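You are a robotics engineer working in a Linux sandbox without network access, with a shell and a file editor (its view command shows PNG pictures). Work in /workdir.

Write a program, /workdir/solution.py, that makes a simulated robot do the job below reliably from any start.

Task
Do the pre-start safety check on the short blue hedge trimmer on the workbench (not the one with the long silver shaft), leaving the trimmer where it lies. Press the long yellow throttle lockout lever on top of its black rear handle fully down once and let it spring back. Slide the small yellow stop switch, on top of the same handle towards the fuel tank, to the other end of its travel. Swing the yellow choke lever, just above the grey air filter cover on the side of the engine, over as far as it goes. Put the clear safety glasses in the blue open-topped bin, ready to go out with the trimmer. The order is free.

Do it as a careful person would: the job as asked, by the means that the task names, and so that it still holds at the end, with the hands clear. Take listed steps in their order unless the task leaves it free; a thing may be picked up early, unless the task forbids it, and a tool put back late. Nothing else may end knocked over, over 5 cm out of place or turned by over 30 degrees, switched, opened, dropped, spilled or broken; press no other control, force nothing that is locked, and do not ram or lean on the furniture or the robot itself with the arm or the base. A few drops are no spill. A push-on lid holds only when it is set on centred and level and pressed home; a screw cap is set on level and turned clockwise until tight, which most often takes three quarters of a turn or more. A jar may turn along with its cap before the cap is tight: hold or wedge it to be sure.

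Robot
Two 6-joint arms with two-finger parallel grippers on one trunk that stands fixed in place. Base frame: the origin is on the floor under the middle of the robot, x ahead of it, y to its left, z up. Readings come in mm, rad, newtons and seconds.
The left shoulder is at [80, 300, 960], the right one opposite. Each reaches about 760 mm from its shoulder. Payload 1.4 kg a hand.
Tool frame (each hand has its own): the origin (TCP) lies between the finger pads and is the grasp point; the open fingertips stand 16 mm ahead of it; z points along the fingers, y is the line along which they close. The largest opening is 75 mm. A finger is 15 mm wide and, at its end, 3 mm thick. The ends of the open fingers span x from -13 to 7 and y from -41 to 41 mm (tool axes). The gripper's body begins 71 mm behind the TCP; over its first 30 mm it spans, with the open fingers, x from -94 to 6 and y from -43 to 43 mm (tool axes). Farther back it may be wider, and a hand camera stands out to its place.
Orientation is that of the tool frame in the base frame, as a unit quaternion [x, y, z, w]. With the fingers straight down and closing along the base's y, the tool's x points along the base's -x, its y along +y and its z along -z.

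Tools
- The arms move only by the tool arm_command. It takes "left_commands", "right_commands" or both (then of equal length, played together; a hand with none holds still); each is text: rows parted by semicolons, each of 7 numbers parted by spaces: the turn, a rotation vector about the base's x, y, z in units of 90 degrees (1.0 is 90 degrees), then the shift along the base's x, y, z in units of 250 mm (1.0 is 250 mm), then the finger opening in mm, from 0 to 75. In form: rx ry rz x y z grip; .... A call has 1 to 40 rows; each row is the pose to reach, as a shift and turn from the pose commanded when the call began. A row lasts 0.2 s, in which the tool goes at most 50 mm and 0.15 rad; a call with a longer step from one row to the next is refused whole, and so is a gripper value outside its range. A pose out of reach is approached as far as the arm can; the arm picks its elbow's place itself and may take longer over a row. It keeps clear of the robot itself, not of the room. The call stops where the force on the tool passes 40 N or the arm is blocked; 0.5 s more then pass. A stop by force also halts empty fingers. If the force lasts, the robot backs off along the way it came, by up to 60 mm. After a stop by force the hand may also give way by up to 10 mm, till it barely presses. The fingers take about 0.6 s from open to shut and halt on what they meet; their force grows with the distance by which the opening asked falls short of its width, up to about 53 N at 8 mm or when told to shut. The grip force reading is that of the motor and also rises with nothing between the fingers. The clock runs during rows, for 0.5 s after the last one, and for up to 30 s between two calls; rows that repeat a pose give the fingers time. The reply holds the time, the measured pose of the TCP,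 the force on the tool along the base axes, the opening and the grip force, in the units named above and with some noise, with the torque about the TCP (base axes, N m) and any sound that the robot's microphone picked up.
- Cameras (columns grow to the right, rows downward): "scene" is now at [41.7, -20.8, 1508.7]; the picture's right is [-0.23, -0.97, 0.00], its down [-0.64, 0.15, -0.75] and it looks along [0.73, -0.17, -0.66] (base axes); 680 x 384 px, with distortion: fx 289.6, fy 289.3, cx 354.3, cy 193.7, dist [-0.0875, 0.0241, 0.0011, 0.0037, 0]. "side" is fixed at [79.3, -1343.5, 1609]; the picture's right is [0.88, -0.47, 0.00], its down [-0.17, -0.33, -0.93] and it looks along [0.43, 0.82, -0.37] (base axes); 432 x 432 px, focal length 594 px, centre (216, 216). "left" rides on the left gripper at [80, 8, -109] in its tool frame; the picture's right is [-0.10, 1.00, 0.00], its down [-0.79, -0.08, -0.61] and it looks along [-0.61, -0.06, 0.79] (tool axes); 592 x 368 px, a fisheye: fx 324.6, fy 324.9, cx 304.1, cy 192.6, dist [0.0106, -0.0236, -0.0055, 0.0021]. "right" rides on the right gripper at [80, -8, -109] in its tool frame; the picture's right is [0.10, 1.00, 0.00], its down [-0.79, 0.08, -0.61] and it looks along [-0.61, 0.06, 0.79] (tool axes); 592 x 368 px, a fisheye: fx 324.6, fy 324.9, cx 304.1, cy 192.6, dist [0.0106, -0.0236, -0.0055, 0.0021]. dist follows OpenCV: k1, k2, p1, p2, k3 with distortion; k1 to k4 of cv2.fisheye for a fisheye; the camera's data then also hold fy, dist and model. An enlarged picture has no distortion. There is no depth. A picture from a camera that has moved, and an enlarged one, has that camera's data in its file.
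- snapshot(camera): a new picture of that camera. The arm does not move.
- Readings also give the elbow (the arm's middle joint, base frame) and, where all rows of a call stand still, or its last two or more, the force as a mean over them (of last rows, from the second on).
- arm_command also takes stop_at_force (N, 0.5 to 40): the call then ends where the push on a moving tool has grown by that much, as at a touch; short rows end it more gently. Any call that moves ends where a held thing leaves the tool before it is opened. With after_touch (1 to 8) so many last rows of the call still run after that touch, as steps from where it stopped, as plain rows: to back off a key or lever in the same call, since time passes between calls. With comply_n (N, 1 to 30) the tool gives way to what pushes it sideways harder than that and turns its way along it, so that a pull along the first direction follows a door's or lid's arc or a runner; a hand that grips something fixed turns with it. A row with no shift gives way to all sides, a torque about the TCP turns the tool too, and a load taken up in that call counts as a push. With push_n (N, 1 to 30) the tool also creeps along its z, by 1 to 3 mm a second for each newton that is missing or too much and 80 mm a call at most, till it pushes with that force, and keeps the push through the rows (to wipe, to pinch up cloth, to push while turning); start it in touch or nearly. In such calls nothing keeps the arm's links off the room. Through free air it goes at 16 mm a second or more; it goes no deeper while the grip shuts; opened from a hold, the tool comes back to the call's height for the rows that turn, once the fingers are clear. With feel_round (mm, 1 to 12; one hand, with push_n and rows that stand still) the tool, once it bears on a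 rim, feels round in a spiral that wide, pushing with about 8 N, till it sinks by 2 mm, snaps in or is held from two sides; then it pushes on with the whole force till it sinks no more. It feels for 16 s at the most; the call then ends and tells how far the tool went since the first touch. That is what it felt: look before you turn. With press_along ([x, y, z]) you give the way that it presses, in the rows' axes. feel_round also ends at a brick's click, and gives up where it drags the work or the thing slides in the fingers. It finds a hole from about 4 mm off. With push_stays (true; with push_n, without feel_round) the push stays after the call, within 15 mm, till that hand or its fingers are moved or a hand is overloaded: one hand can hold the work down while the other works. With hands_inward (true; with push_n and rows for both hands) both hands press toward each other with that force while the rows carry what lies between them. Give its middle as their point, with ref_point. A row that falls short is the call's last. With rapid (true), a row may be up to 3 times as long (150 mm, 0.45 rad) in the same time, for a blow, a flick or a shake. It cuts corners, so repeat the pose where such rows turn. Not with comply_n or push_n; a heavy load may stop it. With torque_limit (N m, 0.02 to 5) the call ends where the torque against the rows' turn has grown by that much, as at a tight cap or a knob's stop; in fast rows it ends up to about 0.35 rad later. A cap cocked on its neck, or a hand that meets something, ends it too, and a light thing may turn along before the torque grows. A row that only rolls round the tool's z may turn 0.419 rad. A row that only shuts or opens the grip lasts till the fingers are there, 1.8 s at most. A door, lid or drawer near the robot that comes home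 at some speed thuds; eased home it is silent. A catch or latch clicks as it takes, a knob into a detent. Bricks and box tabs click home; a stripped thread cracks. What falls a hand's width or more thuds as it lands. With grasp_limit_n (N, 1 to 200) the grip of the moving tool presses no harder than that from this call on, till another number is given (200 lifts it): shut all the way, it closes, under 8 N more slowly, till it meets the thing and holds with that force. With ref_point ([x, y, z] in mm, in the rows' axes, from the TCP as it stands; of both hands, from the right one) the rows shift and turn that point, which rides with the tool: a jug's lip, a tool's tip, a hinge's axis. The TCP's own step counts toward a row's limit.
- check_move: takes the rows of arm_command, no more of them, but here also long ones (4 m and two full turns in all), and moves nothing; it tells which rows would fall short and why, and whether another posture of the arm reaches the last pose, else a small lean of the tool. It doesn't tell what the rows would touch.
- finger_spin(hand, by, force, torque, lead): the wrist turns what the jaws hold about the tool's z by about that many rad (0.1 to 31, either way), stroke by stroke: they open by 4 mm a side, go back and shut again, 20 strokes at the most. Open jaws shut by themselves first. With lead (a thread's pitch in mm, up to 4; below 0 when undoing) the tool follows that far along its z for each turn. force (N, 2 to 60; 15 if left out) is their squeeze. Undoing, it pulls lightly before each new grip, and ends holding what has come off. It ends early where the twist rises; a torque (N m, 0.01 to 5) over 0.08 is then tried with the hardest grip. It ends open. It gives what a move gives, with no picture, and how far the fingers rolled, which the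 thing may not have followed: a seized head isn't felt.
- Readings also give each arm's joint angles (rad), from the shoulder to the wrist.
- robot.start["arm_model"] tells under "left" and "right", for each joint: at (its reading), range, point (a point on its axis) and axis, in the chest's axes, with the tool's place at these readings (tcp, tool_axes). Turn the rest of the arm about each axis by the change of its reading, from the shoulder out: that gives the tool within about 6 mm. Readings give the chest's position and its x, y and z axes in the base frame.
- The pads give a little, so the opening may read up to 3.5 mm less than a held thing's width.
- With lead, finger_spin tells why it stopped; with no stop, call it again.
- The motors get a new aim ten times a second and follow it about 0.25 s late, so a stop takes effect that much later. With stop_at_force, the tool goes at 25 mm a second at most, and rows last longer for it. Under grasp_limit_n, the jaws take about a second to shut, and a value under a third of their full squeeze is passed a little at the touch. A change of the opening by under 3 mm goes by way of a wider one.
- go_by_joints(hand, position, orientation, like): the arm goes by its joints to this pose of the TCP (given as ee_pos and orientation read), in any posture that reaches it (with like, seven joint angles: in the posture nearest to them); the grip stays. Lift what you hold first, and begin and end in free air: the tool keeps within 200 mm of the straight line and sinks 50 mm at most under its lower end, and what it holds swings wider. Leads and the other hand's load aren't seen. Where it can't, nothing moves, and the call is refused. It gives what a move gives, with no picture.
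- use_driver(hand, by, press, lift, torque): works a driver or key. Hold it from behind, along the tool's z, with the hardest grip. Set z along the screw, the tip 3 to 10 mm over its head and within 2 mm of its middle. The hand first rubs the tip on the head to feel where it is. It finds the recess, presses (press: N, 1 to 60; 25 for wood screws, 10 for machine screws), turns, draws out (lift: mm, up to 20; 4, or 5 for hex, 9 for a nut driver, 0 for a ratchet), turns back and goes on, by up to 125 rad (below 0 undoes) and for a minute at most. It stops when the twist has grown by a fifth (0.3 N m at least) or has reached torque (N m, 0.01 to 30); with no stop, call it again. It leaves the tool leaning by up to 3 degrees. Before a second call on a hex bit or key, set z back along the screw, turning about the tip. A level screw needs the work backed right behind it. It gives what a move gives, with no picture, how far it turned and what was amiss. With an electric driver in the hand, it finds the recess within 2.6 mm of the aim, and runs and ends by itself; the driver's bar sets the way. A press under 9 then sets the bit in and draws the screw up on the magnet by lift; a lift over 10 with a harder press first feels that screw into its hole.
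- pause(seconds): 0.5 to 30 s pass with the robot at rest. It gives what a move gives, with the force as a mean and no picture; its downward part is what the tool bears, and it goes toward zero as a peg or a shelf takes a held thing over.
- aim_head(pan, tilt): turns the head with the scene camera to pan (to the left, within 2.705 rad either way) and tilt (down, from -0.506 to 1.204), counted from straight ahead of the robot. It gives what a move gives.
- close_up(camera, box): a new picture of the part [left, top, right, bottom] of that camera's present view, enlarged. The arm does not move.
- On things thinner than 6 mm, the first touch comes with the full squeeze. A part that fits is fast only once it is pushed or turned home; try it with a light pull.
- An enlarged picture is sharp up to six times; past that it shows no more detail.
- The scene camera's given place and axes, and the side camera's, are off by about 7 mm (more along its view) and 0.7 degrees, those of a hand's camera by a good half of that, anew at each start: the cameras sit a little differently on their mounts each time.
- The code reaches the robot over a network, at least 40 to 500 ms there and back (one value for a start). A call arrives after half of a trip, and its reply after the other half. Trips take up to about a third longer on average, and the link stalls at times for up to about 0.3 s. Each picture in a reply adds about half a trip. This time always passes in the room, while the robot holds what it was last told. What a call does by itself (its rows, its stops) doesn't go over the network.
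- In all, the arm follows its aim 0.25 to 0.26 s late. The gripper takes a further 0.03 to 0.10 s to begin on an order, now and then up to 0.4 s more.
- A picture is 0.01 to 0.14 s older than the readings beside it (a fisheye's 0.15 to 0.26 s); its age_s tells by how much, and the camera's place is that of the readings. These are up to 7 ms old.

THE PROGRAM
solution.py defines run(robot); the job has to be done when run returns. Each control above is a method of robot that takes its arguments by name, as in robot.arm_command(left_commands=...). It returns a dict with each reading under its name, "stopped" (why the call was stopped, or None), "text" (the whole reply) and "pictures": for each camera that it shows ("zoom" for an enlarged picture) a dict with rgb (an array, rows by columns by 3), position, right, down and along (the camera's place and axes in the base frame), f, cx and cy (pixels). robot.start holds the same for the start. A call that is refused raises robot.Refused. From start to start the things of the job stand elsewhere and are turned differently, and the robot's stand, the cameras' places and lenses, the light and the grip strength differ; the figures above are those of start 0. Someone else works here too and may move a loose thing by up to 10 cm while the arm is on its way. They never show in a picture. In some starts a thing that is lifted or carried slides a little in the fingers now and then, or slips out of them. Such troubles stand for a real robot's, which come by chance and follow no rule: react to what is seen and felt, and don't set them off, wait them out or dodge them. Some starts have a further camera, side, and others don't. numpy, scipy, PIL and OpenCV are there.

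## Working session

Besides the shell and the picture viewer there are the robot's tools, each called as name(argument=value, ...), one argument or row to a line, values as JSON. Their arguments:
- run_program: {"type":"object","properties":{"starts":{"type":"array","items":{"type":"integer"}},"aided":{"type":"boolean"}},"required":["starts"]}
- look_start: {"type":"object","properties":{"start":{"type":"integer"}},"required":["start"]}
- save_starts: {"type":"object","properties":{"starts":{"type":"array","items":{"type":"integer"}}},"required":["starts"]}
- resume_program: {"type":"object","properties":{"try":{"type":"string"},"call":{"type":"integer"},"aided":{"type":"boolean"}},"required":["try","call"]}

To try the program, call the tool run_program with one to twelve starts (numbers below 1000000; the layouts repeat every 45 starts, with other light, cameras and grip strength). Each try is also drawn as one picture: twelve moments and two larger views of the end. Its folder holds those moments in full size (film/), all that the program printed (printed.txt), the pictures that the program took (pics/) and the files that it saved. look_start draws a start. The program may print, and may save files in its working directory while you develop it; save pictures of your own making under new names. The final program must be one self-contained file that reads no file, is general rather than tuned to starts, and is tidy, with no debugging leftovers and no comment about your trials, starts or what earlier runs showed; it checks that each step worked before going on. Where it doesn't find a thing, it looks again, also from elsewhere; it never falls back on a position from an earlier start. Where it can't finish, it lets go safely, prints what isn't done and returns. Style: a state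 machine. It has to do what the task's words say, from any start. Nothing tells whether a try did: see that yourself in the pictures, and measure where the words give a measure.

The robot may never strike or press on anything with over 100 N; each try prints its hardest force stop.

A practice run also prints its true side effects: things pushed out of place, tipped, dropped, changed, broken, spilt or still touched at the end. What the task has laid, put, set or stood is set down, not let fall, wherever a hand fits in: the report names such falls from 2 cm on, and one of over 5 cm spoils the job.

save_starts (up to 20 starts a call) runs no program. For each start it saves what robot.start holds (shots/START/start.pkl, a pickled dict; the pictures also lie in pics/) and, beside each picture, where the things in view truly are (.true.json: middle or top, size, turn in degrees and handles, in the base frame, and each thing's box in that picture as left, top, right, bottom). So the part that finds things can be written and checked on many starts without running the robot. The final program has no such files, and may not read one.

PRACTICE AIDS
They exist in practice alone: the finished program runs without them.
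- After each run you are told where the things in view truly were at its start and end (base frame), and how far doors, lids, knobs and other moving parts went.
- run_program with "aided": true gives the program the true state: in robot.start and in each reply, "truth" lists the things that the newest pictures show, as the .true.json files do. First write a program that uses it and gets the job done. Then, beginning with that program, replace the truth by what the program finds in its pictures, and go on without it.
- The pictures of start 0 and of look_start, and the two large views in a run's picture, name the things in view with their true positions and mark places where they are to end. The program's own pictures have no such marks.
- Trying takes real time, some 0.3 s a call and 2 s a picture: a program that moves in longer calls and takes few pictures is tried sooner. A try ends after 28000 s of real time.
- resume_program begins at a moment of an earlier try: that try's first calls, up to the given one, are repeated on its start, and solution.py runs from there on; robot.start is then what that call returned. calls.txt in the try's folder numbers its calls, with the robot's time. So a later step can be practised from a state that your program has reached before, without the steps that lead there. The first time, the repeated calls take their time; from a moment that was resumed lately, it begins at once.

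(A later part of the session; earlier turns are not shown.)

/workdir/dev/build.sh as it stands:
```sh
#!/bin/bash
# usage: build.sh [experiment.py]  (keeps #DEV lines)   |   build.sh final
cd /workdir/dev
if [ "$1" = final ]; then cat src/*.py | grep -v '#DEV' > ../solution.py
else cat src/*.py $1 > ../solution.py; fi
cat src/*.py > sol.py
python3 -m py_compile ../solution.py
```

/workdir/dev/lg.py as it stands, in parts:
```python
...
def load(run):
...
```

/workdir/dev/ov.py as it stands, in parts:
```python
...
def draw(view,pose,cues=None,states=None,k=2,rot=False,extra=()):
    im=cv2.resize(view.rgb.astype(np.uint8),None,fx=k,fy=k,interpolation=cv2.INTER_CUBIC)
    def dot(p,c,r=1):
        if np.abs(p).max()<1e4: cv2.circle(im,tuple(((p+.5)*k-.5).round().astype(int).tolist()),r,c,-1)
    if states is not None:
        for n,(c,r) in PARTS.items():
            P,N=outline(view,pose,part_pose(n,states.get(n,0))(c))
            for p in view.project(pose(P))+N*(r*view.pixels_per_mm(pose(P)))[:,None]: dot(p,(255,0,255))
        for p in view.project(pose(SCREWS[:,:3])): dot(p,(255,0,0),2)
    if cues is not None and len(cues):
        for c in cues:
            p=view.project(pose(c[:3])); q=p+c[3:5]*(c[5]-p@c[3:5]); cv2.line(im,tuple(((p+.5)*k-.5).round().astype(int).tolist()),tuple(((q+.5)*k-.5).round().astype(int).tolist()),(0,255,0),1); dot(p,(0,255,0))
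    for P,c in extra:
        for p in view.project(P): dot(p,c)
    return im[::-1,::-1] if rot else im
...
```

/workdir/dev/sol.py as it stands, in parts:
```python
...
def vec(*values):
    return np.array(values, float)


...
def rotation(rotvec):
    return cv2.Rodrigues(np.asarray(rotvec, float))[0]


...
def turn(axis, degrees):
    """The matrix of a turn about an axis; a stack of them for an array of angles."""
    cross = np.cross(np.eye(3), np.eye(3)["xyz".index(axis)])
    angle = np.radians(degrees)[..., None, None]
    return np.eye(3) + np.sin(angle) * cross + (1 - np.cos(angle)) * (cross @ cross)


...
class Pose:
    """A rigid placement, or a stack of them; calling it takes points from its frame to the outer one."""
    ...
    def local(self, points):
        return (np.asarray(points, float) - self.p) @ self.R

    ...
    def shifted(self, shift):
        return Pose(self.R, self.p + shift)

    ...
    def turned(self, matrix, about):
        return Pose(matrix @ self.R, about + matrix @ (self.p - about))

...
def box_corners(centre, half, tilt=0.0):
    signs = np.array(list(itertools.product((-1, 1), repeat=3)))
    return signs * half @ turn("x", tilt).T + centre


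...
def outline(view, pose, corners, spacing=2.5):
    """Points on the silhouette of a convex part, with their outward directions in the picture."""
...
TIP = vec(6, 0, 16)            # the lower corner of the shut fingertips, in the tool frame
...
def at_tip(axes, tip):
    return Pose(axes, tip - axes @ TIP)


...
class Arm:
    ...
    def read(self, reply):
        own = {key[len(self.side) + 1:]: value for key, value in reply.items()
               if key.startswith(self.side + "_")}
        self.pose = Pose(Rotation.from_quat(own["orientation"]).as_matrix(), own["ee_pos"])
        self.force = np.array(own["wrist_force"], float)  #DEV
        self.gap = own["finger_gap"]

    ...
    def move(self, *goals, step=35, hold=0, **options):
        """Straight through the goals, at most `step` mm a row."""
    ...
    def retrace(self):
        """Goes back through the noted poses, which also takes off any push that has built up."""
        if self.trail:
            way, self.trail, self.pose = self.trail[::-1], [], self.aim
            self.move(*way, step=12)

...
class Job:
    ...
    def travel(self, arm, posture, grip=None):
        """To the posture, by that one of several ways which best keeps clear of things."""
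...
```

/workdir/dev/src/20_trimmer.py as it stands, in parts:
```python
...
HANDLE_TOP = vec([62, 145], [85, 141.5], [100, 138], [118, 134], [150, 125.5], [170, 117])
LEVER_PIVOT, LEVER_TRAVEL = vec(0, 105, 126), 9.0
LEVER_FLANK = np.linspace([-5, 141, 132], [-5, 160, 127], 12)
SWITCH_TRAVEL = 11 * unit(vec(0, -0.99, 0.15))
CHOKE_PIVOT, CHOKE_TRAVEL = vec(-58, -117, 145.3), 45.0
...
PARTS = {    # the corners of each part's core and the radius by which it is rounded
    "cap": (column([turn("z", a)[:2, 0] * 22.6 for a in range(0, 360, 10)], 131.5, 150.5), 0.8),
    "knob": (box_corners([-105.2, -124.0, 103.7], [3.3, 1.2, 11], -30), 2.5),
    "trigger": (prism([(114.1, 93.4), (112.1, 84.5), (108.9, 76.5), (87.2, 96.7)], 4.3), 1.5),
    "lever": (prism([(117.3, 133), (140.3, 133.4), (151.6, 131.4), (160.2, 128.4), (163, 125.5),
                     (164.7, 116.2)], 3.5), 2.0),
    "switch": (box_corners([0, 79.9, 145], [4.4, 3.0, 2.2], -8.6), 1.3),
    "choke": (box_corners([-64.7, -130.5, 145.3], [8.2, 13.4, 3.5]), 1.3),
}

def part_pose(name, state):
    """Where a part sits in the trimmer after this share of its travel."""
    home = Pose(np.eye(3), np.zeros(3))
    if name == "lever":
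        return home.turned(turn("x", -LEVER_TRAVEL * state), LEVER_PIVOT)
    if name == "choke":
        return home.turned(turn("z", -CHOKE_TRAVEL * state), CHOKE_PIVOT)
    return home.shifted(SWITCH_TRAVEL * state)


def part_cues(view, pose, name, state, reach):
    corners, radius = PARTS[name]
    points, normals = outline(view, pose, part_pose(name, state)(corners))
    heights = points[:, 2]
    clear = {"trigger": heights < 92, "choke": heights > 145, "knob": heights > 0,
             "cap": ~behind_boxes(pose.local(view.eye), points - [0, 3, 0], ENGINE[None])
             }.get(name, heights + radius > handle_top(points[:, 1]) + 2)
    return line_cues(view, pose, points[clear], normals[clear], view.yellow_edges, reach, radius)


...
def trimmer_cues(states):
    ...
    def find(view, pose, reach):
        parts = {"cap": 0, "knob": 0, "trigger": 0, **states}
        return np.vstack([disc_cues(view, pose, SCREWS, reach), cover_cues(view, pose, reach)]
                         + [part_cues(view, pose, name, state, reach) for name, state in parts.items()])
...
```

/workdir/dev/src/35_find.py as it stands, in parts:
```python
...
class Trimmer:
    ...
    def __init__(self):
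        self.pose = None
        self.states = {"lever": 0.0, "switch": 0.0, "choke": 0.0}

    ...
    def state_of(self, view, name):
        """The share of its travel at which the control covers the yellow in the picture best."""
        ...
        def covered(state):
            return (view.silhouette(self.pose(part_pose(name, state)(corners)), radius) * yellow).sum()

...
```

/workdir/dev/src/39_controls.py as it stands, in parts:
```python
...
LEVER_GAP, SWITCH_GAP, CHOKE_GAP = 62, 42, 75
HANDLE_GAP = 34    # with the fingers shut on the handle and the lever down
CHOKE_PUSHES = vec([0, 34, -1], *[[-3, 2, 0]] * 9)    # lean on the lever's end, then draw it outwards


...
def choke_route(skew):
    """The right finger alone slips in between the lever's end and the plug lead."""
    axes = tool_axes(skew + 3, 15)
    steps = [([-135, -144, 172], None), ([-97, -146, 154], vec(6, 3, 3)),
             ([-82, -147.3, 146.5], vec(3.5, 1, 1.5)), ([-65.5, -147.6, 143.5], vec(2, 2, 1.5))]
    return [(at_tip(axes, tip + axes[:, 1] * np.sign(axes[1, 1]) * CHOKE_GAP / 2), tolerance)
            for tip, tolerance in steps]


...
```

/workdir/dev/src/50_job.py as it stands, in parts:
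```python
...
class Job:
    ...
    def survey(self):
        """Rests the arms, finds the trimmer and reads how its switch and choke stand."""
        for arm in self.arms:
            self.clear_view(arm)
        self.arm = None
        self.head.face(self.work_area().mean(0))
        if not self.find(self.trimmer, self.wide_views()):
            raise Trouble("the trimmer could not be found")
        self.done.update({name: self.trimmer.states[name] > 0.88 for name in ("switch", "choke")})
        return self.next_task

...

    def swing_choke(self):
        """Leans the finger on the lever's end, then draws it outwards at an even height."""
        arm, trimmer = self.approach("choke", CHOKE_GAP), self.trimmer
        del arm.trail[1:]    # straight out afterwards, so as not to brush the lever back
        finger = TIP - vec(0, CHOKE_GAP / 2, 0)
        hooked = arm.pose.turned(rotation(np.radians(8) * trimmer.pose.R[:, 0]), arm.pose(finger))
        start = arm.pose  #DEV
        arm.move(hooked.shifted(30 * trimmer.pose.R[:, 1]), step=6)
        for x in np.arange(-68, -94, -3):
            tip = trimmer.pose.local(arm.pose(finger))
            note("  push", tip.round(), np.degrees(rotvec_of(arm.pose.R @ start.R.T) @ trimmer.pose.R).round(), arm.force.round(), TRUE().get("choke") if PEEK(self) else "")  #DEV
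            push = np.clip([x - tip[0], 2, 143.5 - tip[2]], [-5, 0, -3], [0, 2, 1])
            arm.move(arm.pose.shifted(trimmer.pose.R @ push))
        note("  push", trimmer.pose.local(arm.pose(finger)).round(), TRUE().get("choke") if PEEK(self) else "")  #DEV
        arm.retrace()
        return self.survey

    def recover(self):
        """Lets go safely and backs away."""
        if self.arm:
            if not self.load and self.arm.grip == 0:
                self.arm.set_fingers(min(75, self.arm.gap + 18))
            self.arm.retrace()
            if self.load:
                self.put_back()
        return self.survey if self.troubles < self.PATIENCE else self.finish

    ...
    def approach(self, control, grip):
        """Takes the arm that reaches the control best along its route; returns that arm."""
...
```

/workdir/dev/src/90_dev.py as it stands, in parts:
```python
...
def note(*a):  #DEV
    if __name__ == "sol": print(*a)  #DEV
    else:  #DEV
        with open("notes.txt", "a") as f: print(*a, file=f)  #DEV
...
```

View /workdir/dev/v.png

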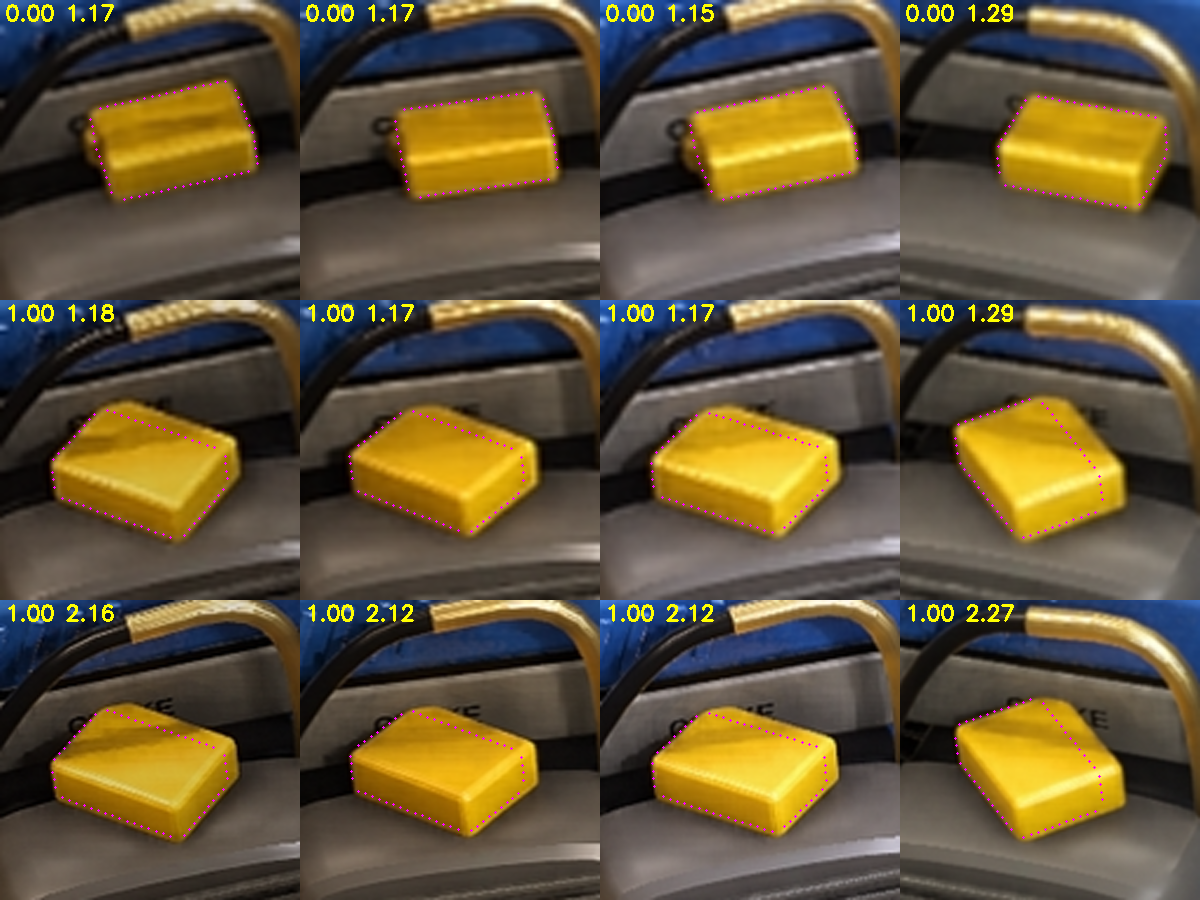

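```bash
cd /workdir/dev; python3 - <<'E'
def sub(path,a,b):
    path='/workdir/dev/'+path
    s=open(path).read(); assert s.count(a)==1,(path,a,s.count(a)); open(path,'w').write(s.replace(a,b))
s=open('src/20_trimmer.py').read(); i=s.index('def part_pose'); j=s.index('    heights = points')
s=s[:i]+'''def part_corners(name, state):
    """The corners of a part in the trimmer's frame after this share of its travel."""
    corners = PARTS[name][0]
    if name == "choke":
        swung = (corners - CHOKE_PIVOT) @ turn("z", CHOKE_TRAVEL * state) + CHOKE_PIVOT
        return np.minimum(swung, [-56.5, np.inf, np.inf])    # the rest lies inside the engine
    return corners + SWITCH_TRAVEL * state


def part_cues(view, pose, name, state, reach):
    radius = PARTS[name][1]
    points, normals = outline(view, pose, part_corners(name, state))
'''+s[j:]
s=s.replace('box_corners([-64.7, -130.5, 145.3], [8.2, 13.4, 3.5])','box_corners([-62.3, -130.7, 145.3], [10.7, 13.5, 3.6])').replace('LEVER_PIVOT, LEVER_TRAVEL = vec(0, 105, 126), 9.0\n','').replace('{"cap": 0, "knob": 0, "trigger": 0, **states}','{"cap": 0, "knob": 0, "trigger": 0, "lever": 0, **states}')
open('src/20_trimmer.py','w').write(s)
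sub('src/35_find.py','{"lever": 0.0, "switch": 0.0, "choke": 0.0}','{"switch": 0.0, "choke": 0.0}')
sub('src/35_find.py','self.pose(part_pose(name, state)(corners))','self.pose(part_corners(name, state))')
sub('src/39_controls.py','CHOKE_PUSHES = vec([0, 34, -1], *[[-3, 2, 0]] * 9)    # lean on the lever\'s end, then draw it outwards\n','')
sub('ov.py','part_pose(n,states.get(n,0))(c)','part_corners(n,states.get(n,0))')
E
./build.sh; cat > c7.py <<'E'
from lg import *
import io,contextlib
for s in (5,15,31,18):
    L=load(f'026_start{s}')
    for i in (0,-2,-1):
        d=L[i]; t=Trimmer(); t.pose=d['P']; t.state_of(d['v'],'choke')
for run in ('021_start2','022_start2','023_start2'):
    out=[]
    for d in load(run)[-10:]:
        t=Trimmer(); t.pose=d['P']
        with contextlib.redirect_stdout(io.StringIO()): out.append((round(d['truth']['choke']/45,2),round(float(t.state_of(d['v'],'choke')),2)))
    print(out)
E
python3 c7.py
```

```text
   choke 0.00 474 457 417 381 336 287 232
   choke 1.02 316 354 410 455 517 564 532
   choke 1.05 286 322 372 425 483 543 515
   choke 0.02 446 434 415 379 337 292 244
   choke 1.00 309 347 398 448 507 548 502
   choke 1.05 283 323 374 422 477 516 485
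   choke 0.05 412 408 381 368 329 287 240
   choke 1.00 299 331 386 433 489 533 493
   choke 1.02 277 305 357 405 457 511 484
   choke 0.00 464 442 409 360 303 249 190
   choke 0.97 276 319 370 422 476 504 453
   choke 0.97 254 296 344 391 444 481 425
[(0.0, 0.0), (0.05, 0.03), (0.2, 0.05), (0.36, 0.28), (0.46, 0.38), (0.5, 0.43), (0.53, 0.33), (0.54, 0.73), (0.55, 1.0), (0.57, 1.0)]
[(0.11, 0.2), (0.13, 0.15), (0.13, 0.18), (0.22, 0.3), (0.28, 0.33), (0.31, 0.33), (0.31, 0.35), (0.31, 0.5), (0.31, 0.45), (0.31, 0.4)]
[(0.07, 0.23), (0.17, 0.25), (0.28, 0.33), (0.39, 0.38), (0.57, 0.55), (0.72, 0.65), (0.81, 0.7), (1.0, 0.9), (1.0, 0.93), (1.0, 0.95)]
```

```bash
cd /workdir/dev; python3 - <<'E'
s=open('/workdir/dev/src/50_job.py').read(); i=s.index('    def swing_choke'); j=s.index('    def recover')
s=s[:i]+'''    def swing_choke(self):
        """Leans the finger on the lever's end and draws it outwards at an even height; the survey checks it."""
        arm, frame = self.approach("choke", CHOKE_GAP), self.trimmer.pose
        del arm.trail[1:]    # straight out afterwards, so as not to brush the lever back
        hooked = arm.pose.turned(rotation(np.radians(8) * frame.R[:, 0]), arm.pose(RIGHT_TIP))
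        arm.move(hooked.shifted((30 - 12 * self.trimmer.states["choke"]) * frame.R[:, 1]), step=6)
        for x in range(-68, -97, -3):
            tip = frame.local(arm.pose(RIGHT_TIP))
            note("  push", tip.round(), arm.force.round())  #DEV
            push = np.clip([x - tip[0], 2, CHOKE_HEIGHT - tip[2]], [-5, 0, -3], [0, 2, 1])
            arm.move(arm.pose.shifted(frame.R @ push))
        arm.retrace()
        return self.survey

'''+s[j:]
s=s.replace('self.trimmer.states[name] > 0.88','self.trimmer.states[name] > 0.91')
open('/workdir/dev/src/50_job.py','w').write(s)
s=open('/workdir/dev/src/39_controls.py').read()
s=s.replace('HANDLE_GAP = 34 ','RIGHT_TIP, CHOKE_HEIGHT = TIP - [0, CHOKE_GAP / 2, 0], 144\nHANDLE_GAP = 34 ').replace('[-65.5, -147.6, 143.5]','[-65.5, -147.6, CHOKE_HEIGHT]')
s=s.replace('''    return [(at_tip(axes, tip + axes[:, 1] * np.sign(axes[1, 1]) * CHOKE_GAP / 2), tolerance)
            for tip, tolerance in steps]''','''    return [(Pose(axes, tip - axes @ RIGHT_TIP), tolerance) for tip, tolerance in steps]''')
open('/workdir/dev/src/39_controls.py','w').write(s)
E
sed -i '/^def PEEK/d' src/90_dev.py; ./build.sh; cat > sm.py <<'E'
import sys,glob,re
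for d in sorted(glob.glob(f'/workdir/runs/{sys.argv[1]}_*')):
    try: N=open(d+'/notes.txt').read().split('\n')
    except: print(d,'no notes'); continue
    print('==',d.split('/')[-1],open(d+'/calls.txt').read().split('\n')[-2][:14])
    out=[]
    for l in N:
        l=re.sub(r'\s+',' ',l).strip().replace('. ',' ').replace('.]',']').replace('.0,',',').replace('.0]',']')
        if l.startswith('plan'): out.append(re.sub(r' q=\[[^]]*\]','',l[l.index('x='):]))
        elif re.match(r'TROUBLE|~~|!!|pale',l) or 'LOST' in l: out.append(l[:90])
        elif l.startswith('TASK') and not l.endswith(' 1'): out.append(l)
        elif l.startswith('gap'): out.append(' '.join(l.split()[:2]))
        elif re.match(r'(switch|choke) \d',l): out.append(l[0]+l.split()[1])
        elif re.match(r'(switch|choke|lever) [lr]',l): out.append(l[0].upper()+l.split()[1][0]+l.split()[2])
    print(' | '.join(out))
E
```

```text
(no output)
```

run_program(
  starts=[7,15,23,31,44,38],
  aided=true,
)

```text
start 7: the program ran to its end; ended at 159 s after 115 calls; force stops 0; side effects: none; picture: runs/027_start7/film.png
truly, at the start (base frame, mm): short hedge trimmer throttle lockout lever middle [740.0, 209.0, 1046.0], turned to -0.0 degrees (shut 0.0, open 9.0); short hedge trimmer stop switch middle [740.0, 150.0, 1065.0], slid to -0.0 (shut 0.0, open 11.0); short hedge trimmer choke lever middle [678.0, -62.0, 1065.0], turned to 0.0 degrees (shut 0.0, open 45.0); safety glasses middle [588.0, -116.0, 941.0], turned 86.0 degrees; parts bin middle [626.0, -400.0, 982.0], turned -49.0 degrees; safety glasses left temple middle [557.0, -118.0, 947.0], turned to -0.0 degrees (shut 0.0, open 88.0); safety glasses right temple middle [564.0, -110.0, 947.0], turned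 to -0.0 degrees (shut 0.0, open 88.0); short hedge trimmer filter cover knob middle [636.0, -56.0, 1023.0], turned to 0.0 degrees (shut 0.0, open 90.0); short hedge trimmer air filter cover middle [651.0, -56.0, 1024.0], turned to 0.0 degrees (shut 0.0, open 100.0); short hedge trimmer spark plug boot middle [705.0, -131.0, 1036.0], turned to -0.0 degrees (shut 0.0, open 38.0); short hedge trimmer throttle trigger middle [740.0, 171.0, 1012.0], turned to -0.0 degrees (shut 0.0, open 22.0); short hedge trimmer primer bulb middle [682.0, -3.0, 995.0], slid to -0.0 (shut 0.0, open 6.0)
truly, at the end (base frame, mm): short hedge trimmer throttle lockout lever middle [740.0, 209.0, 1046.0], turned to -0.0 degrees (shut 0.0, open 9.0); short hedge trimmer stop switch middle [740.0, 139.0, 1067.0], slid to 11.0 (shut 0.0, open 11.0); short hedge trimmer choke lever middle [670.0, -55.0, 1065.0], turned to 45.0 degrees (shut 0.0, open 45.0); safety glasses middle [640.0, -400.0, 945.0], turned 60.0 degrees; parts bin middle [626.0, -400.0, 982.0], turned -49.0 degrees
truly, parts that move: short hedge trimmer throttle lockout lever turns from 0 (shut) to 9 (open) degrees: -0 at the start, -0 to 9 on the way, -0 at the end; short hedge trimmer stop switch slides from 0 (shut) to 11 (open) mm: -0 at the start, -0 to 11 on the way, 11 at the end; short hedge trimmer choke lever turns from 0 (shut) to 45 (open) degrees: 0 at the start, 0 to 45 on the way, 45 at the end; safety glasses left temple turns from 0 (shut) to 88 (open) degrees: -0 at the start, -0 to 7.4 on the way, 0.6 at the end; safety glasses right temple turns from 0 (shut) to 88 (open) degrees: -0 at the start, -0 to 1.2 on the way, 1 at the end; short hedge trimmer filter cover knob turns from 0 (shut) to 90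 (open) degrees: 0 at the start, 0 to 0 on the way, 0 at the end; short hedge trimmer air filter cover turns from 0 (shut) to 100 (open) degrees: 0 at the start, 0 to 0.5 on the way, 0.5 at the end; short hedge trimmer spark plug boot turns from 0 (shut) to 38 (open) degrees: -0 at the start, -0 to -0 on the way, -0 at the end
The whole job is done.

start 15: the program ran to its end; ended at 161 s after 116 calls; force stops 0; side effects: safety glasses was let fall 4 cm into its place; picture: runs/027_start15/film.png
truly, at the start (base frame, mm): short hedge trimmer throttle lockout lever middle [679.0, -438.0, 1046.0], turned to -0.0 degrees (shut 0.0, open 9.0); short hedge trimmer stop switch middle [637.0, -480.0, 1065.0], slid to -0.0 (shut 0.0, open 11.0); short hedge trimmer choke lever middle [444.0, -586.0, 1065.0], turned to 0.0 degrees (shut 0.0, open 45.0); safety glasses middle [300.0, -580.0, 941.0], turned 23.0 degrees; parts bin middle [167.0, -877.0, 982.0], turned 112.0 degrees; safety glasses left temple middle [284.0, -553.0, 947.0], turned to -0.0 degrees (shut 0.0, open 88.0); safety glasses right temple middle [295.0, -556.0, 947.0], turned to -0.0 degrees (shut 0.0, open 88.0); short hedge trimmer filter cover knob middle [418.0, -552.0, 1023.0], turned to 0.0 degrees (shut 0.0, open 90.0); short hedge trimmer air filter cover middle [429.0, -563.0, 1024.0], turned to 0.0 degrees (shut 0.0, open 100.0); short hedge trimmer primer bulb middle [488.0, -547.0, 995.0], slid to -0.0 (shut 0.0, open 6.0); short hedge trimmer middle [550.0, -570.0, 1024.0], turned -135.0 degrees; short hedge trimmer starter handle middle [524.0, -531.0, 1123.0], slid to -0.0 (shut 0.0, open 450.0); short hedge trimmer spark plug boot middle [414.0, -654.0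, 1036.0], turned to -0.0 degrees (shut 0.0, open 38.0); short hedge trimmer throttle trigger middle [652.0, -465.0, 1012.0], turned to -0.0 degrees (shut 0.0, open 22.0); short hedge trimmer fuel cap middle [580.0, -537.0, 1062.0], turned -135.0 degrees
truly, at the end (base frame, mm): short hedge trimmer throttle lockout lever middle [679.0, -438.0, 1046.0], turned to -0.0 degrees (shut 0.0, open 9.0); short hedge trimmer stop switch middle [629.0, -488.0, 1067.0], slid to 11.0 (shut 0.0, open 11.0); short hedge trimmer choke lever middle [443.0, -575.0, 1065.0], turned to 45.0 degrees (shut 0.0, open 45.0); safety glasses middle [189.0, -914.0, 945.0], turned 31.0 degrees; parts bin middle [167.0, -877.0, 982.0], turned 112.0 degrees; short hedge trimmer filter cover knob middle [418.0, -552.0, 1023.0], turned to 0.0 degrees (shut 0.0, open 90.0); short hedge trimmer air filter cover middle [428.0, -563.0, 1024.0], turned to 0.0 degrees (shut 0.0, open 100.0); short hedge trimmer starter handle middle [524.0, -531.0, 1123.0], slid to -0.0 (shut 0.0, open 450.0); short hedge trimmer primer bulb middle [488.0, -547.0, 995.0], slid to -0.0 (shut 0.0, open 6.0)
truly, parts that move: short hedge trimmer throttle lockout lever turns from 0 (shut) to 9 (open) degrees: -0 at the start, -0 to 9 on the way, -0 at the end; short hedge trimmer stop switch slides from 0 (shut) to 11 (open) mm: -0 at the start, -0 to 11 on the way, 11 at the end; short hedge trimmer choke lever turns from 0 (shut) to 45 (open) degrees: 0 at the start, 0 to 45 on the way, 45 at the end; safety glasses left temple turns from 0 (shut) to 88 (open) degrees: -0 at the start, -0 to 1.3 on the way, 0 at the end; safety glasses right temple turns from 0 (shut) to 88 (open) degrees: -0 at the start, -0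 to 1.3 on the way, -0 at the end; short hedge trimmer filter cover knob turns from 0 (shut) to 90 (open) degrees: 0 at the start, 0 to 0 on the way, 0 at the end; short hedge trimmer air filter cover turns from 0 (shut) to 100 (open) degrees: 0 at the start, 0 to 0 on the way, 0 at the end; short hedge trimmer primer bulb slides from 0 (shut) to 6 (open) mm: -0 at the start, -0 to -0 on the way, -0 at the end
Trouble: the hand could not be lined up with the glasses.
Trouble: the lockout lever was not seen to spring back.
The whole job is done.

start 23: the program ran to its end; ended at 194 s after 138 calls; force stops 0; side effects: safety glasses was let fall 3 cm into its place; picture: runs/027_start23/film.png
truly, at the start (base frame, mm): short hedge trimmer throttle lockout lever middle [740.0, 298.0, 1046.0], turned to -0.0 degrees (shut 0.0, open 9.0); short hedge trimmer stop switch middle [740.0, 239.0, 1065.0], slid to -0.0 (shut 0.0, open 11.0); short hedge trimmer choke lever middle [678.0, 27.0, 1065.0], turned to 0.0 degrees (shut 0.0, open 45.0); safety glasses middle [552.0, -105.0, 941.0], turned 73.0 degrees; parts bin middle [773.0, -396.0, 982.0], turned 109.0 degrees; safety glasses left temple middle [522.0, -100.0, 947.0], turned to -0.0 degrees (shut 0.0, open 88.0); safety glasses right temple middle [531.0, -94.0, 947.0], turned to 0.0 degrees (shut 0.0, open 88.0); short hedge trimmer throttle trigger middle [740.0, 260.0, 1012.0], turned to -0.0 degrees (shut 0.0, open 22.0); short hedge trimmer primer bulb middle [682.0, 86.0, 995.0], slid to -0.0 (shut 0.0, open 6.0); short hedge trimmer filter cover knob middle [636.0, 33.0, 1023.0], turned to 0.0 degrees (shut 0.0, open 90.0); short hedge trimmer air filter cover middle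 [651.0, 33.0, 1024.0], turned to 0.0 degrees (shut 0.0, open 100.0); short hedge trimmer fuel cap middle [740.0, 158.0, 1062.0], turned -90.0 degrees; short hedge trimmer starter handle middle [695.0, 123.0, 1123.0], slid to -0.0 (shut 0.0, open 450.0); short hedge trimmer spark plug boot middle [705.0, -42.0, 1036.0], turned to -0.0 degrees (shut 0.0, open 38.0); short hedge trimmer middle [742.0, 114.0, 1024.0], turned -90.0 degrees
truly, at the end (base frame, mm): short hedge trimmer throttle lockout lever middle [740.0, 298.0, 1046.0], turned to -0.0 degrees (shut 0.0, open 9.0); short hedge trimmer stop switch middle [740.0, 228.0, 1067.0], slid to 11.0 (shut 0.0, open 11.0); short hedge trimmer choke lever middle [670.0, 34.0, 1065.0], turned to 45.0 degrees (shut 0.0, open 45.0); safety glasses middle [812.0, -383.0, 945.0], turned 149.0 degrees; parts bin middle [773.0, -396.0, 982.0], turned 109.0 degrees
truly, parts that move: short hedge trimmer throttle lockout lever turns from 0 (shut) to 9 (open) degrees: -0 at the start, -0 to 9 on the way, -0 at the end; short hedge trimmer stop switch slides from 0 (shut) to 11 (open) mm: -0 at the start, -0 to 11 on the way, 11 at the end; short hedge trimmer choke lever turns from 0 (shut) to 45 (open) degrees: 0 at the start, 0 to 45 on the way, 45 at the end; safety glasses left temple turns from 0 (shut) to 88 (open) degrees: -0 at the start, -0 to 1.3 on the way, 0.1 at the end; safety glasses right temple turns from 0 (shut) to 88 (open) degrees: 0 at the start, 0 to 0.9 on the way, 0.2 at the end; short hedge trimmer throttle trigger turns from 0 (shut) to 22 (open) degrees: -0 at the start, -0 to -0 on the way, -0 at the end; short hedge trimmer primer bulb slides from 0 (shut) to 6 (open) mm: -0 at the start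, -0 to -0 on the way, -0 at the end; short hedge trimmer filter cover knob turns from 0 (shut) to 90 (open) degrees: 0 at the start, 0 to 0 on the way, 0 at the end
Trouble: the hand could not be lined up with the glasses.
Trouble: the hand could not be lined up with the glasses.
The whole job is done.

start 31: the program ran to its end; ended at 46 s after 43 calls; force stops 0; side effects: safety glasses is still touched; trimmer lockout was not taken as far as it goes; trimmer choke was not taken as far as it goes; picture: runs/027_start31/film.png
truly, at the start (base frame, mm): short hedge trimmer throttle lockout lever middle [740.0, 143.0, 1046.0], turned to -0.0 degrees (shut 0.0, open 9.0); short hedge trimmer stop switch middle [740.0, 84.0, 1065.0], slid to -0.0 (shut 0.0, open 11.0); short hedge trimmer choke lever middle [678.0, -128.0, 1065.0], turned to 0.0 degrees (shut 0.0, open 45.0); safety glasses middle [557.0, -389.0, 941.0], turned -103.0 degrees; parts bin middle [734.0, -474.0, 982.0], turned -173.0 degrees; safety glasses right temple middle [579.0, -399.0, 947.0], turned to -0.0 degrees (shut 0.0, open 88.0); safety glasses left temple middle [588.0, -392.0, 947.0], turned to -0.0 degrees (shut 0.0, open 88.0); short hedge trimmer filter cover knob middle [636.0, -122.0, 1023.0], turned to 0.0 degrees (shut 0.0, open 90.0); short hedge trimmer air filter cover middle [651.0, -122.0, 1024.0], turned to 0.0 degrees (shut 0.0, open 100.0); short hedge trimmer spark plug boot middle [705.0, -197.0, 1036.0], turned to -0.0 degrees (shut 0.0, open 38.0); short hedge trimmer primer bulb middle [682.0, -69.0, 995.0], slid to -0.0 (shut 0.0, open 6.0); short hedge trimmer throttle trigger middle [740.0, 105.0, 1012.0], turned to -0.0 degrees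 (shut 0.0, open 22.0); short hedge trimmer middle [742.0, -41.0, 1024.0], turned -90.0 degrees
truly, at the end (base frame, mm): short hedge trimmer throttle lockout lever middle [740.0, 143.0, 1046.0], turned to -0.0 degrees (shut 0.0, open 9.0); short hedge trimmer stop switch middle [740.0, 84.0, 1065.0], slid to -0.0 (shut 0.0, open 11.0); short hedge trimmer choke lever middle [678.0, -128.0, 1065.0], turned to 0.0 degrees (shut 0.0, open 45.0); safety glasses middle [721.0, -441.0, 1126.0], turned -42.0 degrees; parts bin middle [734.0, -474.0, 982.0], turned -173.0 degrees; safety glasses right temple middle [729.0, -419.0, 1135.0], turned to 0.2 degrees (shut 0.0, open 88.0); safety glasses left temple middle [729.0, -411.0, 1128.0], turned to 0.1 degrees (shut 0.0, open 88.0); short hedge trimmer spark plug boot middle [705.0, -197.0, 1036.0], turned to -0.0 degrees (shut 0.0, open 38.0); short hedge trimmer air filter cover middle [651.0, -122.0, 1024.0], turned to 0.0 degrees (shut 0.0, open 100.0); short hedge trimmer filter cover knob middle [636.0, -122.0, 1023.0], turned to 0.0 degrees (shut 0.0, open 90.0); short hedge trimmer middle [742.0, -41.0, 1024.0], turned -90.0 degrees; short hedge trimmer primer bulb middle [682.0, -69.0, 995.0], slid to -0.0 (shut 0.0, open 6.0); short hedge trimmer starter handle middle [695.0, -32.0, 1123.0], slid to -0.0 (shut 0.0, open 450.0); ear defender cup middle [1085.0, -555.0, 961.0], turned to -0.0 degrees (shut 0.0, open 55.0); ear defenders middle [1107.0, -635.0, 961.0], turned -104.0 degrees
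truly, parts that move: short hedge trimmer throttle lockout lever turns from 0 (shut) to 9 (open) degrees: -0 at the start, -0 to -0 on the way, -0 at the end; short hedge trimmer stop switch slides from 0 (shut) to 11 (open) mm: -0 at the start, -0 to -0 on the way, -0 at the end; short hedge trimmer choke lever turns from 0 (shut) to 45 (open) degrees: 0 at the start, 0 to 0 on the way, 0 at the end; safety glasses right temple turns from 0 (shut) to 88 (open) degrees: -0 at the start, -0 to 0.3 on the way, 0.2 at the end; safety glasses left temple turns from 0 (shut) to 88 (open) degrees: -0 at the start, -0 to 0.1 on the way, 0.1 at the end; short hedge trimmer filter cover knob turns from 0 (shut) to 90 (open) degrees: 0 at the start, 0 to 0 on the way, 0 at the end; short hedge trimmer air filter cover turns from 0 (shut) to 100 (open) degrees: 0 at the start, 0 to 0 on the way, 0 at the end; short hedge trimmer spark plug boot turns from 0 (shut) to 38 (open) degrees: -0 at the start, -0 to -0 on the way, -0 at the end
Trouble: the bin could not be recognised from the hand.
Trouble: row 1 steps farther than a row can; nothing moved.
Trouble: row 1 steps farther than a row can; nothing moved.
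Trouble: row 1 steps farther than a row can; nothing moved.
Trouble: row 1 steps farther than a row can; nothing moved.
Trouble: row 1 steps farther than a row can; nothing moved.
Trouble: row 1 steps farther than a row can; nothing moved.
Trouble: row 1 steps farther than a row can; nothing moved.
Trouble: row 1 steps farther than a row can; nothing moved.
Trouble: row 1 steps farther than a row can; nothing moved.
Trouble: row 1 steps farther than a row can; nothing moved.
Trouble: row 1 steps farther than a row can; nothing moved.
Trouble: row 1 steps farther than a row can; nothing moved.
Trouble: row 1 steps farther than a row can; nothing moved.
Trouble: row 1 steps farther than a row can; nothing moved.
Trouble: row 1 steps farther than a row can; nothing moved.
Trouble: row 1 steps farther than a row can; nothing moved.
Trouble: row 1 steps farther than a row can; nothing moved.
Trouble: row 1 steps farther than a row can; nothing moved.
Not done: putting the safety glasses in the bin; pressing the throttle lockout lever; sliding the stop switch; swinging the choke lever.

start 44: the program ran to its end; ended at 257 s after 150 calls; force stops 0; side effects: none; picture: runs/027_start44/film.png
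truly, at the start (base frame, mm): short hedge trimmer throttle lockout lever middle [733.0, 320.0, 1046.0], turned to -0.0 degrees (shut 0.0, open 9.0); short hedge trimmer choke lever middle [671.0, 49.0, 1065.0], turned to 0.0 degrees (shut 0.0, open 45.0); safety glasses middle [711.0, -202.0, 941.0], turned -169.0 degrees; parts bin middle [716.0, -388.0, 982.0], turned 6.0 degrees; safety glasses right temple middle [712.0, -226.0, 947.0], turned to -0.0 degrees (shut 0.0, open 88.0); safety glasses left temple middle [722.0, -231.0, 947.0], turned to -0.0 degrees (shut 0.0, open 88.0); short hedge trimmer primer bulb middle [675.0, 108.0, 995.0], slid to -0.0 (shut 0.0, open 6.0); short hedge trimmer throttle trigger middle [733.0, 282.0, 1012.0], turned to -0.0 degrees (shut 0.0, open 22.0); short hedge trimmer filter cover knob middle [629.0, 55.0, 1023.0], turned to 0.0 degrees (shut 0.0, open 90.0); short hedge trimmer air filter cover middle [644.0, 55.0, 1024.0], turned to 0.0 degrees (shut 0.0, open 100.0); short hedge trimmer fuel cap middle [733.0, 180.0, 1062.0], turned -90.0 degrees; short hedge trimmer starter handle middle [688.0, 145.0, 1123.0], slid to -0.0 (shut 0.0, open 450.0); short hedge trimmer middle [735.0, 136.0, 1024.0], turned -90.0 degrees; short hedge trimmer spark plug boot middle [698.0, -20.0, 1036.0], turned to -0.0 degrees (shut 0.0, open 38.0)
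truly, at the end (base frame, mm): short hedge trimmer throttle lockout lever middle [733.0, 320.0, 1046.0], turned to -0.0 degrees (shut 0.0, open 9.0); short hedge trimmer stop switch middle [733.0, 250.0, 1067.0], slid to 11.0 (shut 0.0, open 11.0); short hedge trimmer choke lever middle [663.0, 56.0, 1065.0], turned to 45.0 degrees (shut 0.0, open 45.0); safety glasses middle [711.0, -202.0, 941.0], turned -169.0 degrees; parts bin middle [716.0, -388.0, 982.0], turned 6.0 degrees
truly, parts that move: short hedge trimmer throttle lockout lever turns from 0 (shut) to 9 (open) degrees: -0 at the start, -0 to 9 on the way, -0 at the end; short hedge trimmer choke lever turns from 0 (shut) to 45 (open) degrees: 0 at the start, 0 to 45 on the way, 45 at the end; safety glasses right temple turns from 0 (shut) to 88 (open) degrees: -0 at the start, -0 to -0 on the way, -0 at the end; safety glasses left temple turns from 0 (shut) to 88 (open) degrees: -0 at the start, -0 to -0 on the way, -0 at the end; short hedge trimmer primer bulb slides from 0 (shut) to 6 (open) mm: -0 at the start, -0 to -0 on the way, -0 at the end; short hedge trimmer throttle trigger turns from 0 (shut) to 22 (open) degrees: -0 at the start, -0 to -0 on the way, -0 at the end; short hedge trimmer filter cover knob turns from 0 (shut) to 90 (open) degrees: 0 at the start, 0 to 0 on the way, 0 at the end; short hedge trimmer air filter cover turns from 0 (shut) to 100 (open) degrees: 0 at the start, 0 to 0.5 on the way, 0.5 at the end
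Trouble: the glasses could not be recognised from the hand.
Trouble: the glasses could not be recognised from the hand.
Trouble: the glasses could not be recognised from the hand.
Trouble: the glasses could not be recognised from the hand.
Trouble: the glasses could not be recognised from the hand.
Trouble: the lockout lever was not seen to spring back.
Not done: putting the safety glasses in the bin.

start 38: the program ran to its end; ended at 132 s after 98 calls; force stops 0; side effects: none; picture: runs/027_start38/film.png
truly, at the start (base frame, mm): short hedge trimmer throttle lockout lever middle [525.0, 320.0, 1046.0], turned to -0.0 degrees (shut 0.0, open 9.0); short hedge trimmer stop switch middle [525.0, 261.0, 1065.0], slid to -0.0 (shut 0.0, open 11.0); short hedge trimmer choke lever middle [463.0, 49.0, 1065.0], turned to 0.0 degrees (shut 0.0, open 45.0); safety glasses middle [435.0, -178.0, 941.0], turned -5.0 degrees; parts bin middle [535.0, -354.0, 982.0], turned 88.0 degrees; short hedge trimmer throttle trigger middle [525.0, 282.0, 1012.0], turned to -0.0 degrees (shut 0.0, open 22.0); short hedge trimmer starter handle middle [480.0, 145.0, 1123.0], slid to -0.0 (shut 0.0, open 450.0); short hedge trimmer fuel cap middle [525.0, 180.0, 1062.0], turned -90.0 degrees; short hedge trimmer filter cover knob middle [421.0, 55.0, 1023.0], turned to 0.0 degrees (shut 0.0, open 90.0); short hedge trimmer air filter cover middle [436.0, 55.0, 1024.0], turned to 0.0 degrees (shut 0.0, open 100.0); short hedge trimmer middle [527.0, 136.0, 1024.0], turned -90.0 degrees; short hedge trimmer spark plug boot middle [490.0, -20.0, 1036.0], turned to -0.0 degrees (shut 0.0, open 38.0); safety glasses right temple middle [441.0, -154.0, 947.0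], turned to -0.0 degrees (shut 0.0, open 88.0); safety glasses left temple middle [433.0, -147.0, 947.0], turned to -0.0 degrees (shut 0.0, open 88.0)
truly, at the end (base frame, mm): short hedge trimmer throttle lockout lever middle [525.0, 320.0, 1046.0], turned to -0.0 degrees (shut 0.0, open 9.0); short hedge trimmer stop switch middle [525.0, 250.0, 1067.0], slid to 11.0 (shut 0.0, open 11.0); short hedge trimmer choke lever middle [455.0, 56.0, 1065.0], turned to 45.0 degrees (shut 0.0, open 45.0); safety glasses middle [521.0, -355.0, 945.0], turned 17.0 degrees; parts bin middle [535.0, -354.0, 982.0], turned 88.0 degrees
truly, parts that move: short hedge trimmer throttle lockout lever turns from 0 (shut) to 9 (open) degrees: -0 at the start, -0 to 8.8 on the way, -0 at the end; short hedge trimmer stop switch slides from 0 (shut) to 11 (open) mm: -0 at the start, -0 to 11 on the way, 11 at the end; short hedge trimmer choke lever turns from 0 (shut) to 45 (open) degrees: 0 at the start, 0 to 45 on the way, 45 at the end; short hedge trimmer throttle trigger turns from 0 (shut) to 22 (open) degrees: -0 at the start, -0 to -0 on the way, -0 at the end; short hedge trimmer starter handle slides from 0 (shut) to 450 (open) mm: -0 at the start, -0 to -0 on the way, -0 at the end; short hedge trimmer filter cover knob turns from 0 (shut) to 90 (open) degrees: 0 at the start, 0 to 0 on the way, 0 at the end; short hedge trimmer air filter cover turns from 0 (shut) to 100 (open) degrees: 0 at the start, 0 to 0.1 on the way, 0.1 at the end; short hedge trimmer spark plug boot turns from 0 (shut) to 38 (open) degrees: -0 at the start, -0 to -0 on the way, -0 at the end
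The whole job is done.
```

```bash
cd /workdir/dev; python3 sm.py 027 | cut -c1-700; c() { sed 's/  */ /g; s/\.0,/,/g; s/\.0\]/]/g; s/\. / /g; s/\.\]/]/g' | cut -c1-150; }; echo; sed -n '/^plan/,/TASK lever/p' ../runs/027_start15/notes.txt | grep -v "travel\|^   [sc]\|err" | c;  sed -n '/^plan/,/TROUBLE/p' ../runs/027_start31/notes.txt | c | head -20
```

```text
== 027_start15 116 161.0 s cl
s0.02 | c0.02 | x=53 lean=20 -> fall=-0 low=2 tilt=11 clear=15 | TROUBLE the hand could not be lined up with the glasses | s0.00 | c0.05 | TASK glasses 2 | x=-53 lean=0 -> fall=33 low=1 tilt=48 clear=13 | gap 4.1 | L14 g 0.31 LOST j=3/3 tip=[-50 -5 17] gap=4 | L22 b 0.33 LOST j=2/1 tip=[-41 -5 96] gap=4 | pale 4961 0.8 | Lr0 | gap 35.0 | TROUBLE the lockout lever was not seen to spring back | s0.00 | c0.05 | Sr0 | gap 18.3 | s0.97 | Cr0 | s1.00 | c1.02
== 027_start23 138 193.7 s cl
s0.05 | c0.05 | x=53 lean=30 -> fall=33 low=1 tilt=54 clear=7 | TROUBLE the hand could not be lined up with the glasses | s0.00 | c0.02 | TASK glasses 2 | x=53 lean=30 -> fall=33 low=1 tilt=55 clear=7 | TROUBLE the hand could not be lined up with the glasses | s0.02 | c0.00 | TASK glasses 3 | x=-53 lean=0 -> fall=50 low=7 tilt=65 clear=6 | gap 3.9 | !! None ['right hand out of reach, approached as far as the arm can: row 21 (row 21: the a | pale 954 0.71 | Ll0 | gap 36.1 | Sl0 | gap 17.8 | s0.97 | Cl0 | s0.95 | c1.00
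== 027_start31 25 41.9 s snap
s0.00 | c0.05 | x=44 lean=20 -> fall=38 low=1 tilt=57 clear=6 | gap 3.7 | L8 b 0.00 LOST j=0/0 tip=[ -1 -27 249] gap=4 | TROUBLE the bin could not be recognised from the hand | TROUBLE row 1 steps farther than a row can; nothing moved | TROUBLE row 1 steps farther than a row can; nothing moved | TROUBLE row 1 steps farther than a row can; nothing moved | TROUBLE row 1 steps farther than a row can; nothing moved | TROUBLE row 1 steps farther than a row can; nothing moved | TROUBLE row 1 steps farther than a row can; nothing moved | TROUBLE row 1 steps farther than a row can; nothing moved | TROUBLE row 1 steps farther than a row can; nothing moved | TROUBLE row 1 steps farther than a row can;
== 027_start38 98 132.2 s clo
s0.00 | c0.00 | x=-44 lean=0 -> fall=7 low=2 tilt=16 clear=14 | gap 3.8 | L13 b 0.30 LOST j=3/1 tip=[-30 45 37] gap=4 | pale 2165 0.86 | Ll0 | gap 35.8 | Sl0 | gap 18.1 | s1.05 | Cl0 | s0.97 | c0.97
== 027_start44 150 256.6 s cl
s0.00 | c0.02 | x=53 lean=20 -> fall=48 low=6 tilt=63 clear=7 | L5 g 0.41 LOST j=4/1 tip=[65 5 41] gap=24 | TROUBLE the glasses could not be recognised from the hand | s0.02 | c0.02 | TASK glasses 2 | x=53 lean=20 -> fall=44 low=4 tilt=60 clear=6 | L10 g 0.47 LOST j=26/5 tip=[71 16 66] gap=24 | TROUBLE the glasses could not be recognised from the hand | s0.00 | c0.02 | TASK glasses 3 | x=53 lean=20 -> fall=45 low=5 tilt=60 clear=6 | L16 g 0.49 LOST j=4/1 tip=[70 6 40] gap=24 | TROUBLE the glasses could not be recognised from the hand | s0.00 | c0.02 | TASK glasses 4 | x=53 lean=20 -> fall=45 low=4 tilt=61 clear=6 | L22 g 0.39 LOST j=3/3 tip=[69 8 38] gap=24 | TROUBLE the glasses could not be
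== 027_start7 115 159.2 s cl
s0.00 | c0.00 | x=-53 lean=20 -> fall=0 low=2 tilt=8 clear=15 | gap 7.8 | L8 g 0.50 LOST j=1/2 tip=[-48 -7 17] gap=4 | L11 g 0.42 LOST j=2/1 tip=[-65 -4 25] gap=4 | L13 g 0.41 LOST j=1/2 tip=[-63 -1 35] gap=4 | pale 1469 0.8 | Ll0 | gap 35.1 | Sl0 | gap 18.5 | s1.02 | Cr0 | s1.00 | c1.00

plan 673 14 [19, 29, 41, 26, 37, 41] x=53 lean=20 q=[-28, 9, 109, 45, 46, 92] -> fall=-0 low=2 tilt=11 clear=15 q=[-67, 57, 34, 51, 36, 48]
 L4 g 0.83 j=13/5 tip=[81 49 69] gap=24
 L5 g 0.79 j=3/0 tip=[68 12 43] gap=24
 L6 g 0.74 j=1/1 tip=[ 55 -14 24] gap=24
TROUBLE the hand could not be lined up with the glasses
 L7 t 117/123 [ 575 -527 921] -45 -0.0 -0.0 0.0 -0.0
TASK glasses 2
 L8 b 0.72 [ 166 -871 919] 111
 L9 g 0.82 [ 296 -566 916] 25
 L10 g 0.90 [ 297 -567 915] 25
plan 668 29 [39, 42, 40, 38, 42, 40] x=-53 lean=0 q=[-69, -3, 120, 34, -35, -46] -> fall=33 low=1 tilt=48 clear=13 q=[-78, 50, 33, 59, -16, -92]
 L11 g 0.93 j=12/3 tip=[-83 34 67] gap=24
 L12 g 0.90 j=3/0 tip=[-69 8 42] gap=24
 L13 g 0.72 j=1/1 tip=[-49 -7 19] gap=24
gap 4.1
 load 4.1 [([296, -573, 994], 22, 9, [967, 1021]), ([167, -877, 982], 112, 0, [920, 1045])]
 L14 g 0.31 LOST j=3/3 tip=[-50 -5 17] gap=4
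 L15 g held 0.72 j=4/5 tip=[-51 -5 17] gap=4
replan 31 x=-55 lean=0 q=None -> fall=26 low=1 tilt=41 clear=8 q=[-79, 52, 32, 58, -16, -88]
 L16 b 0.74 j=23/3 tip=[ 5 -5 213] gap=4
 load 3.7 [([203, -864, 1099], 24, 51, [1032, 1167]), ([167, -877, 982], 112, 0, [920, 1045])]
 L17 g 0.68 j=2/5 tip=[-51 -4 19] gap=4
replan 37 x=-54 lean=0 q=None -> fall=32 low=1 tilt=48 clear=6 q=[-78, 50, 32, 55, -11, -90]
 load 3.7 [([212, -888, 1066], 24, 52, [996, 1136]), ([167, -877, 982], 112, 0, [920, 1045])]
 L18 g 0.63 j=3/1 tip=[-48 -4 21] gap=4
 L19 b 0.57 j=11/1 tip=[-27 -10 177] gap=4
replan 38 x=-51 lean=0 q=None -> fall=33 low=1 tilt=49 clear=7 q=[-77, 49, 32, 56, -8, -90]
 load 3.7 [([205, -889, 1024], 27, 49, [955, 1094]), ([167, -877, 982], 112, 0, [920, 1045])]
 L20 g 0.64 j=0/0 tip=[-48 -4 21] gap=4
 L21 b 0.47 j=2/0 tip=[-32 -4 135] gap=4
replan 37 x=-51 lean=0 q=None -> fall=33 low=0 tilt=49 clear=8 q=[-77, 50, 32, 57, -8, -91]
release [ 2.4 0.9 -0.5] 3.7
 L22 b 0.33 LOST j=2/1 tip=[-41 -5 96] gap=4
[([210, -893, 984], 32, 47, [915, 1053]), ([167, -877, 982], 112, 0, [920, 1045])]
 L23 b 0.59 j=18/6 tip=[104 -27 217] gap=75
 pale 4961 0.8
[([189, -914, 945], 31, 0, [924, 967]), ([167, -877, 982], 112, 0, [920, 1045])]
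TASK lever 1
plan 219 38 [59, 63, 65, 58, 71, 64] x=44 lean=20 q=[-20, 34, 69, 53, 0, 54] -> fall=38 low=1 tilt=57 clear=6 q=[-9, 60, 33, 17, 9, -24]
 travel right 19 [ 73 122 53 98]
 L4 g 1.00 j=11/1 tip=[ 47 -34 85] gap=24
 L5 g 0.92 j=3/0 tip=[ 41 -19 50] gap=24
 L6 g 0.76 j=1/0 tip=[39 -5 16] gap=24
gap 3.7
 load 3.7 [([558, -387, 1002], -103, 26, [964, 1040]), ([734, -474, 982], -173, 0, [920, 1045])]
 L7 g 0.83 j=2/3 tip=[42 -9 15] gap=4
replan 44 x=43 lean=0 q=None -> fall=39 low=2 tilt=58 clear=6 q=[-9, 60, 32, 17, 10, -23]
 travel right 22 [89 55 21]
 L8 b 0.00 LOST j=0/0 tip=[ -1 -27 249] gap=4
TROUBLE the bin could not be recognised from the hand
```

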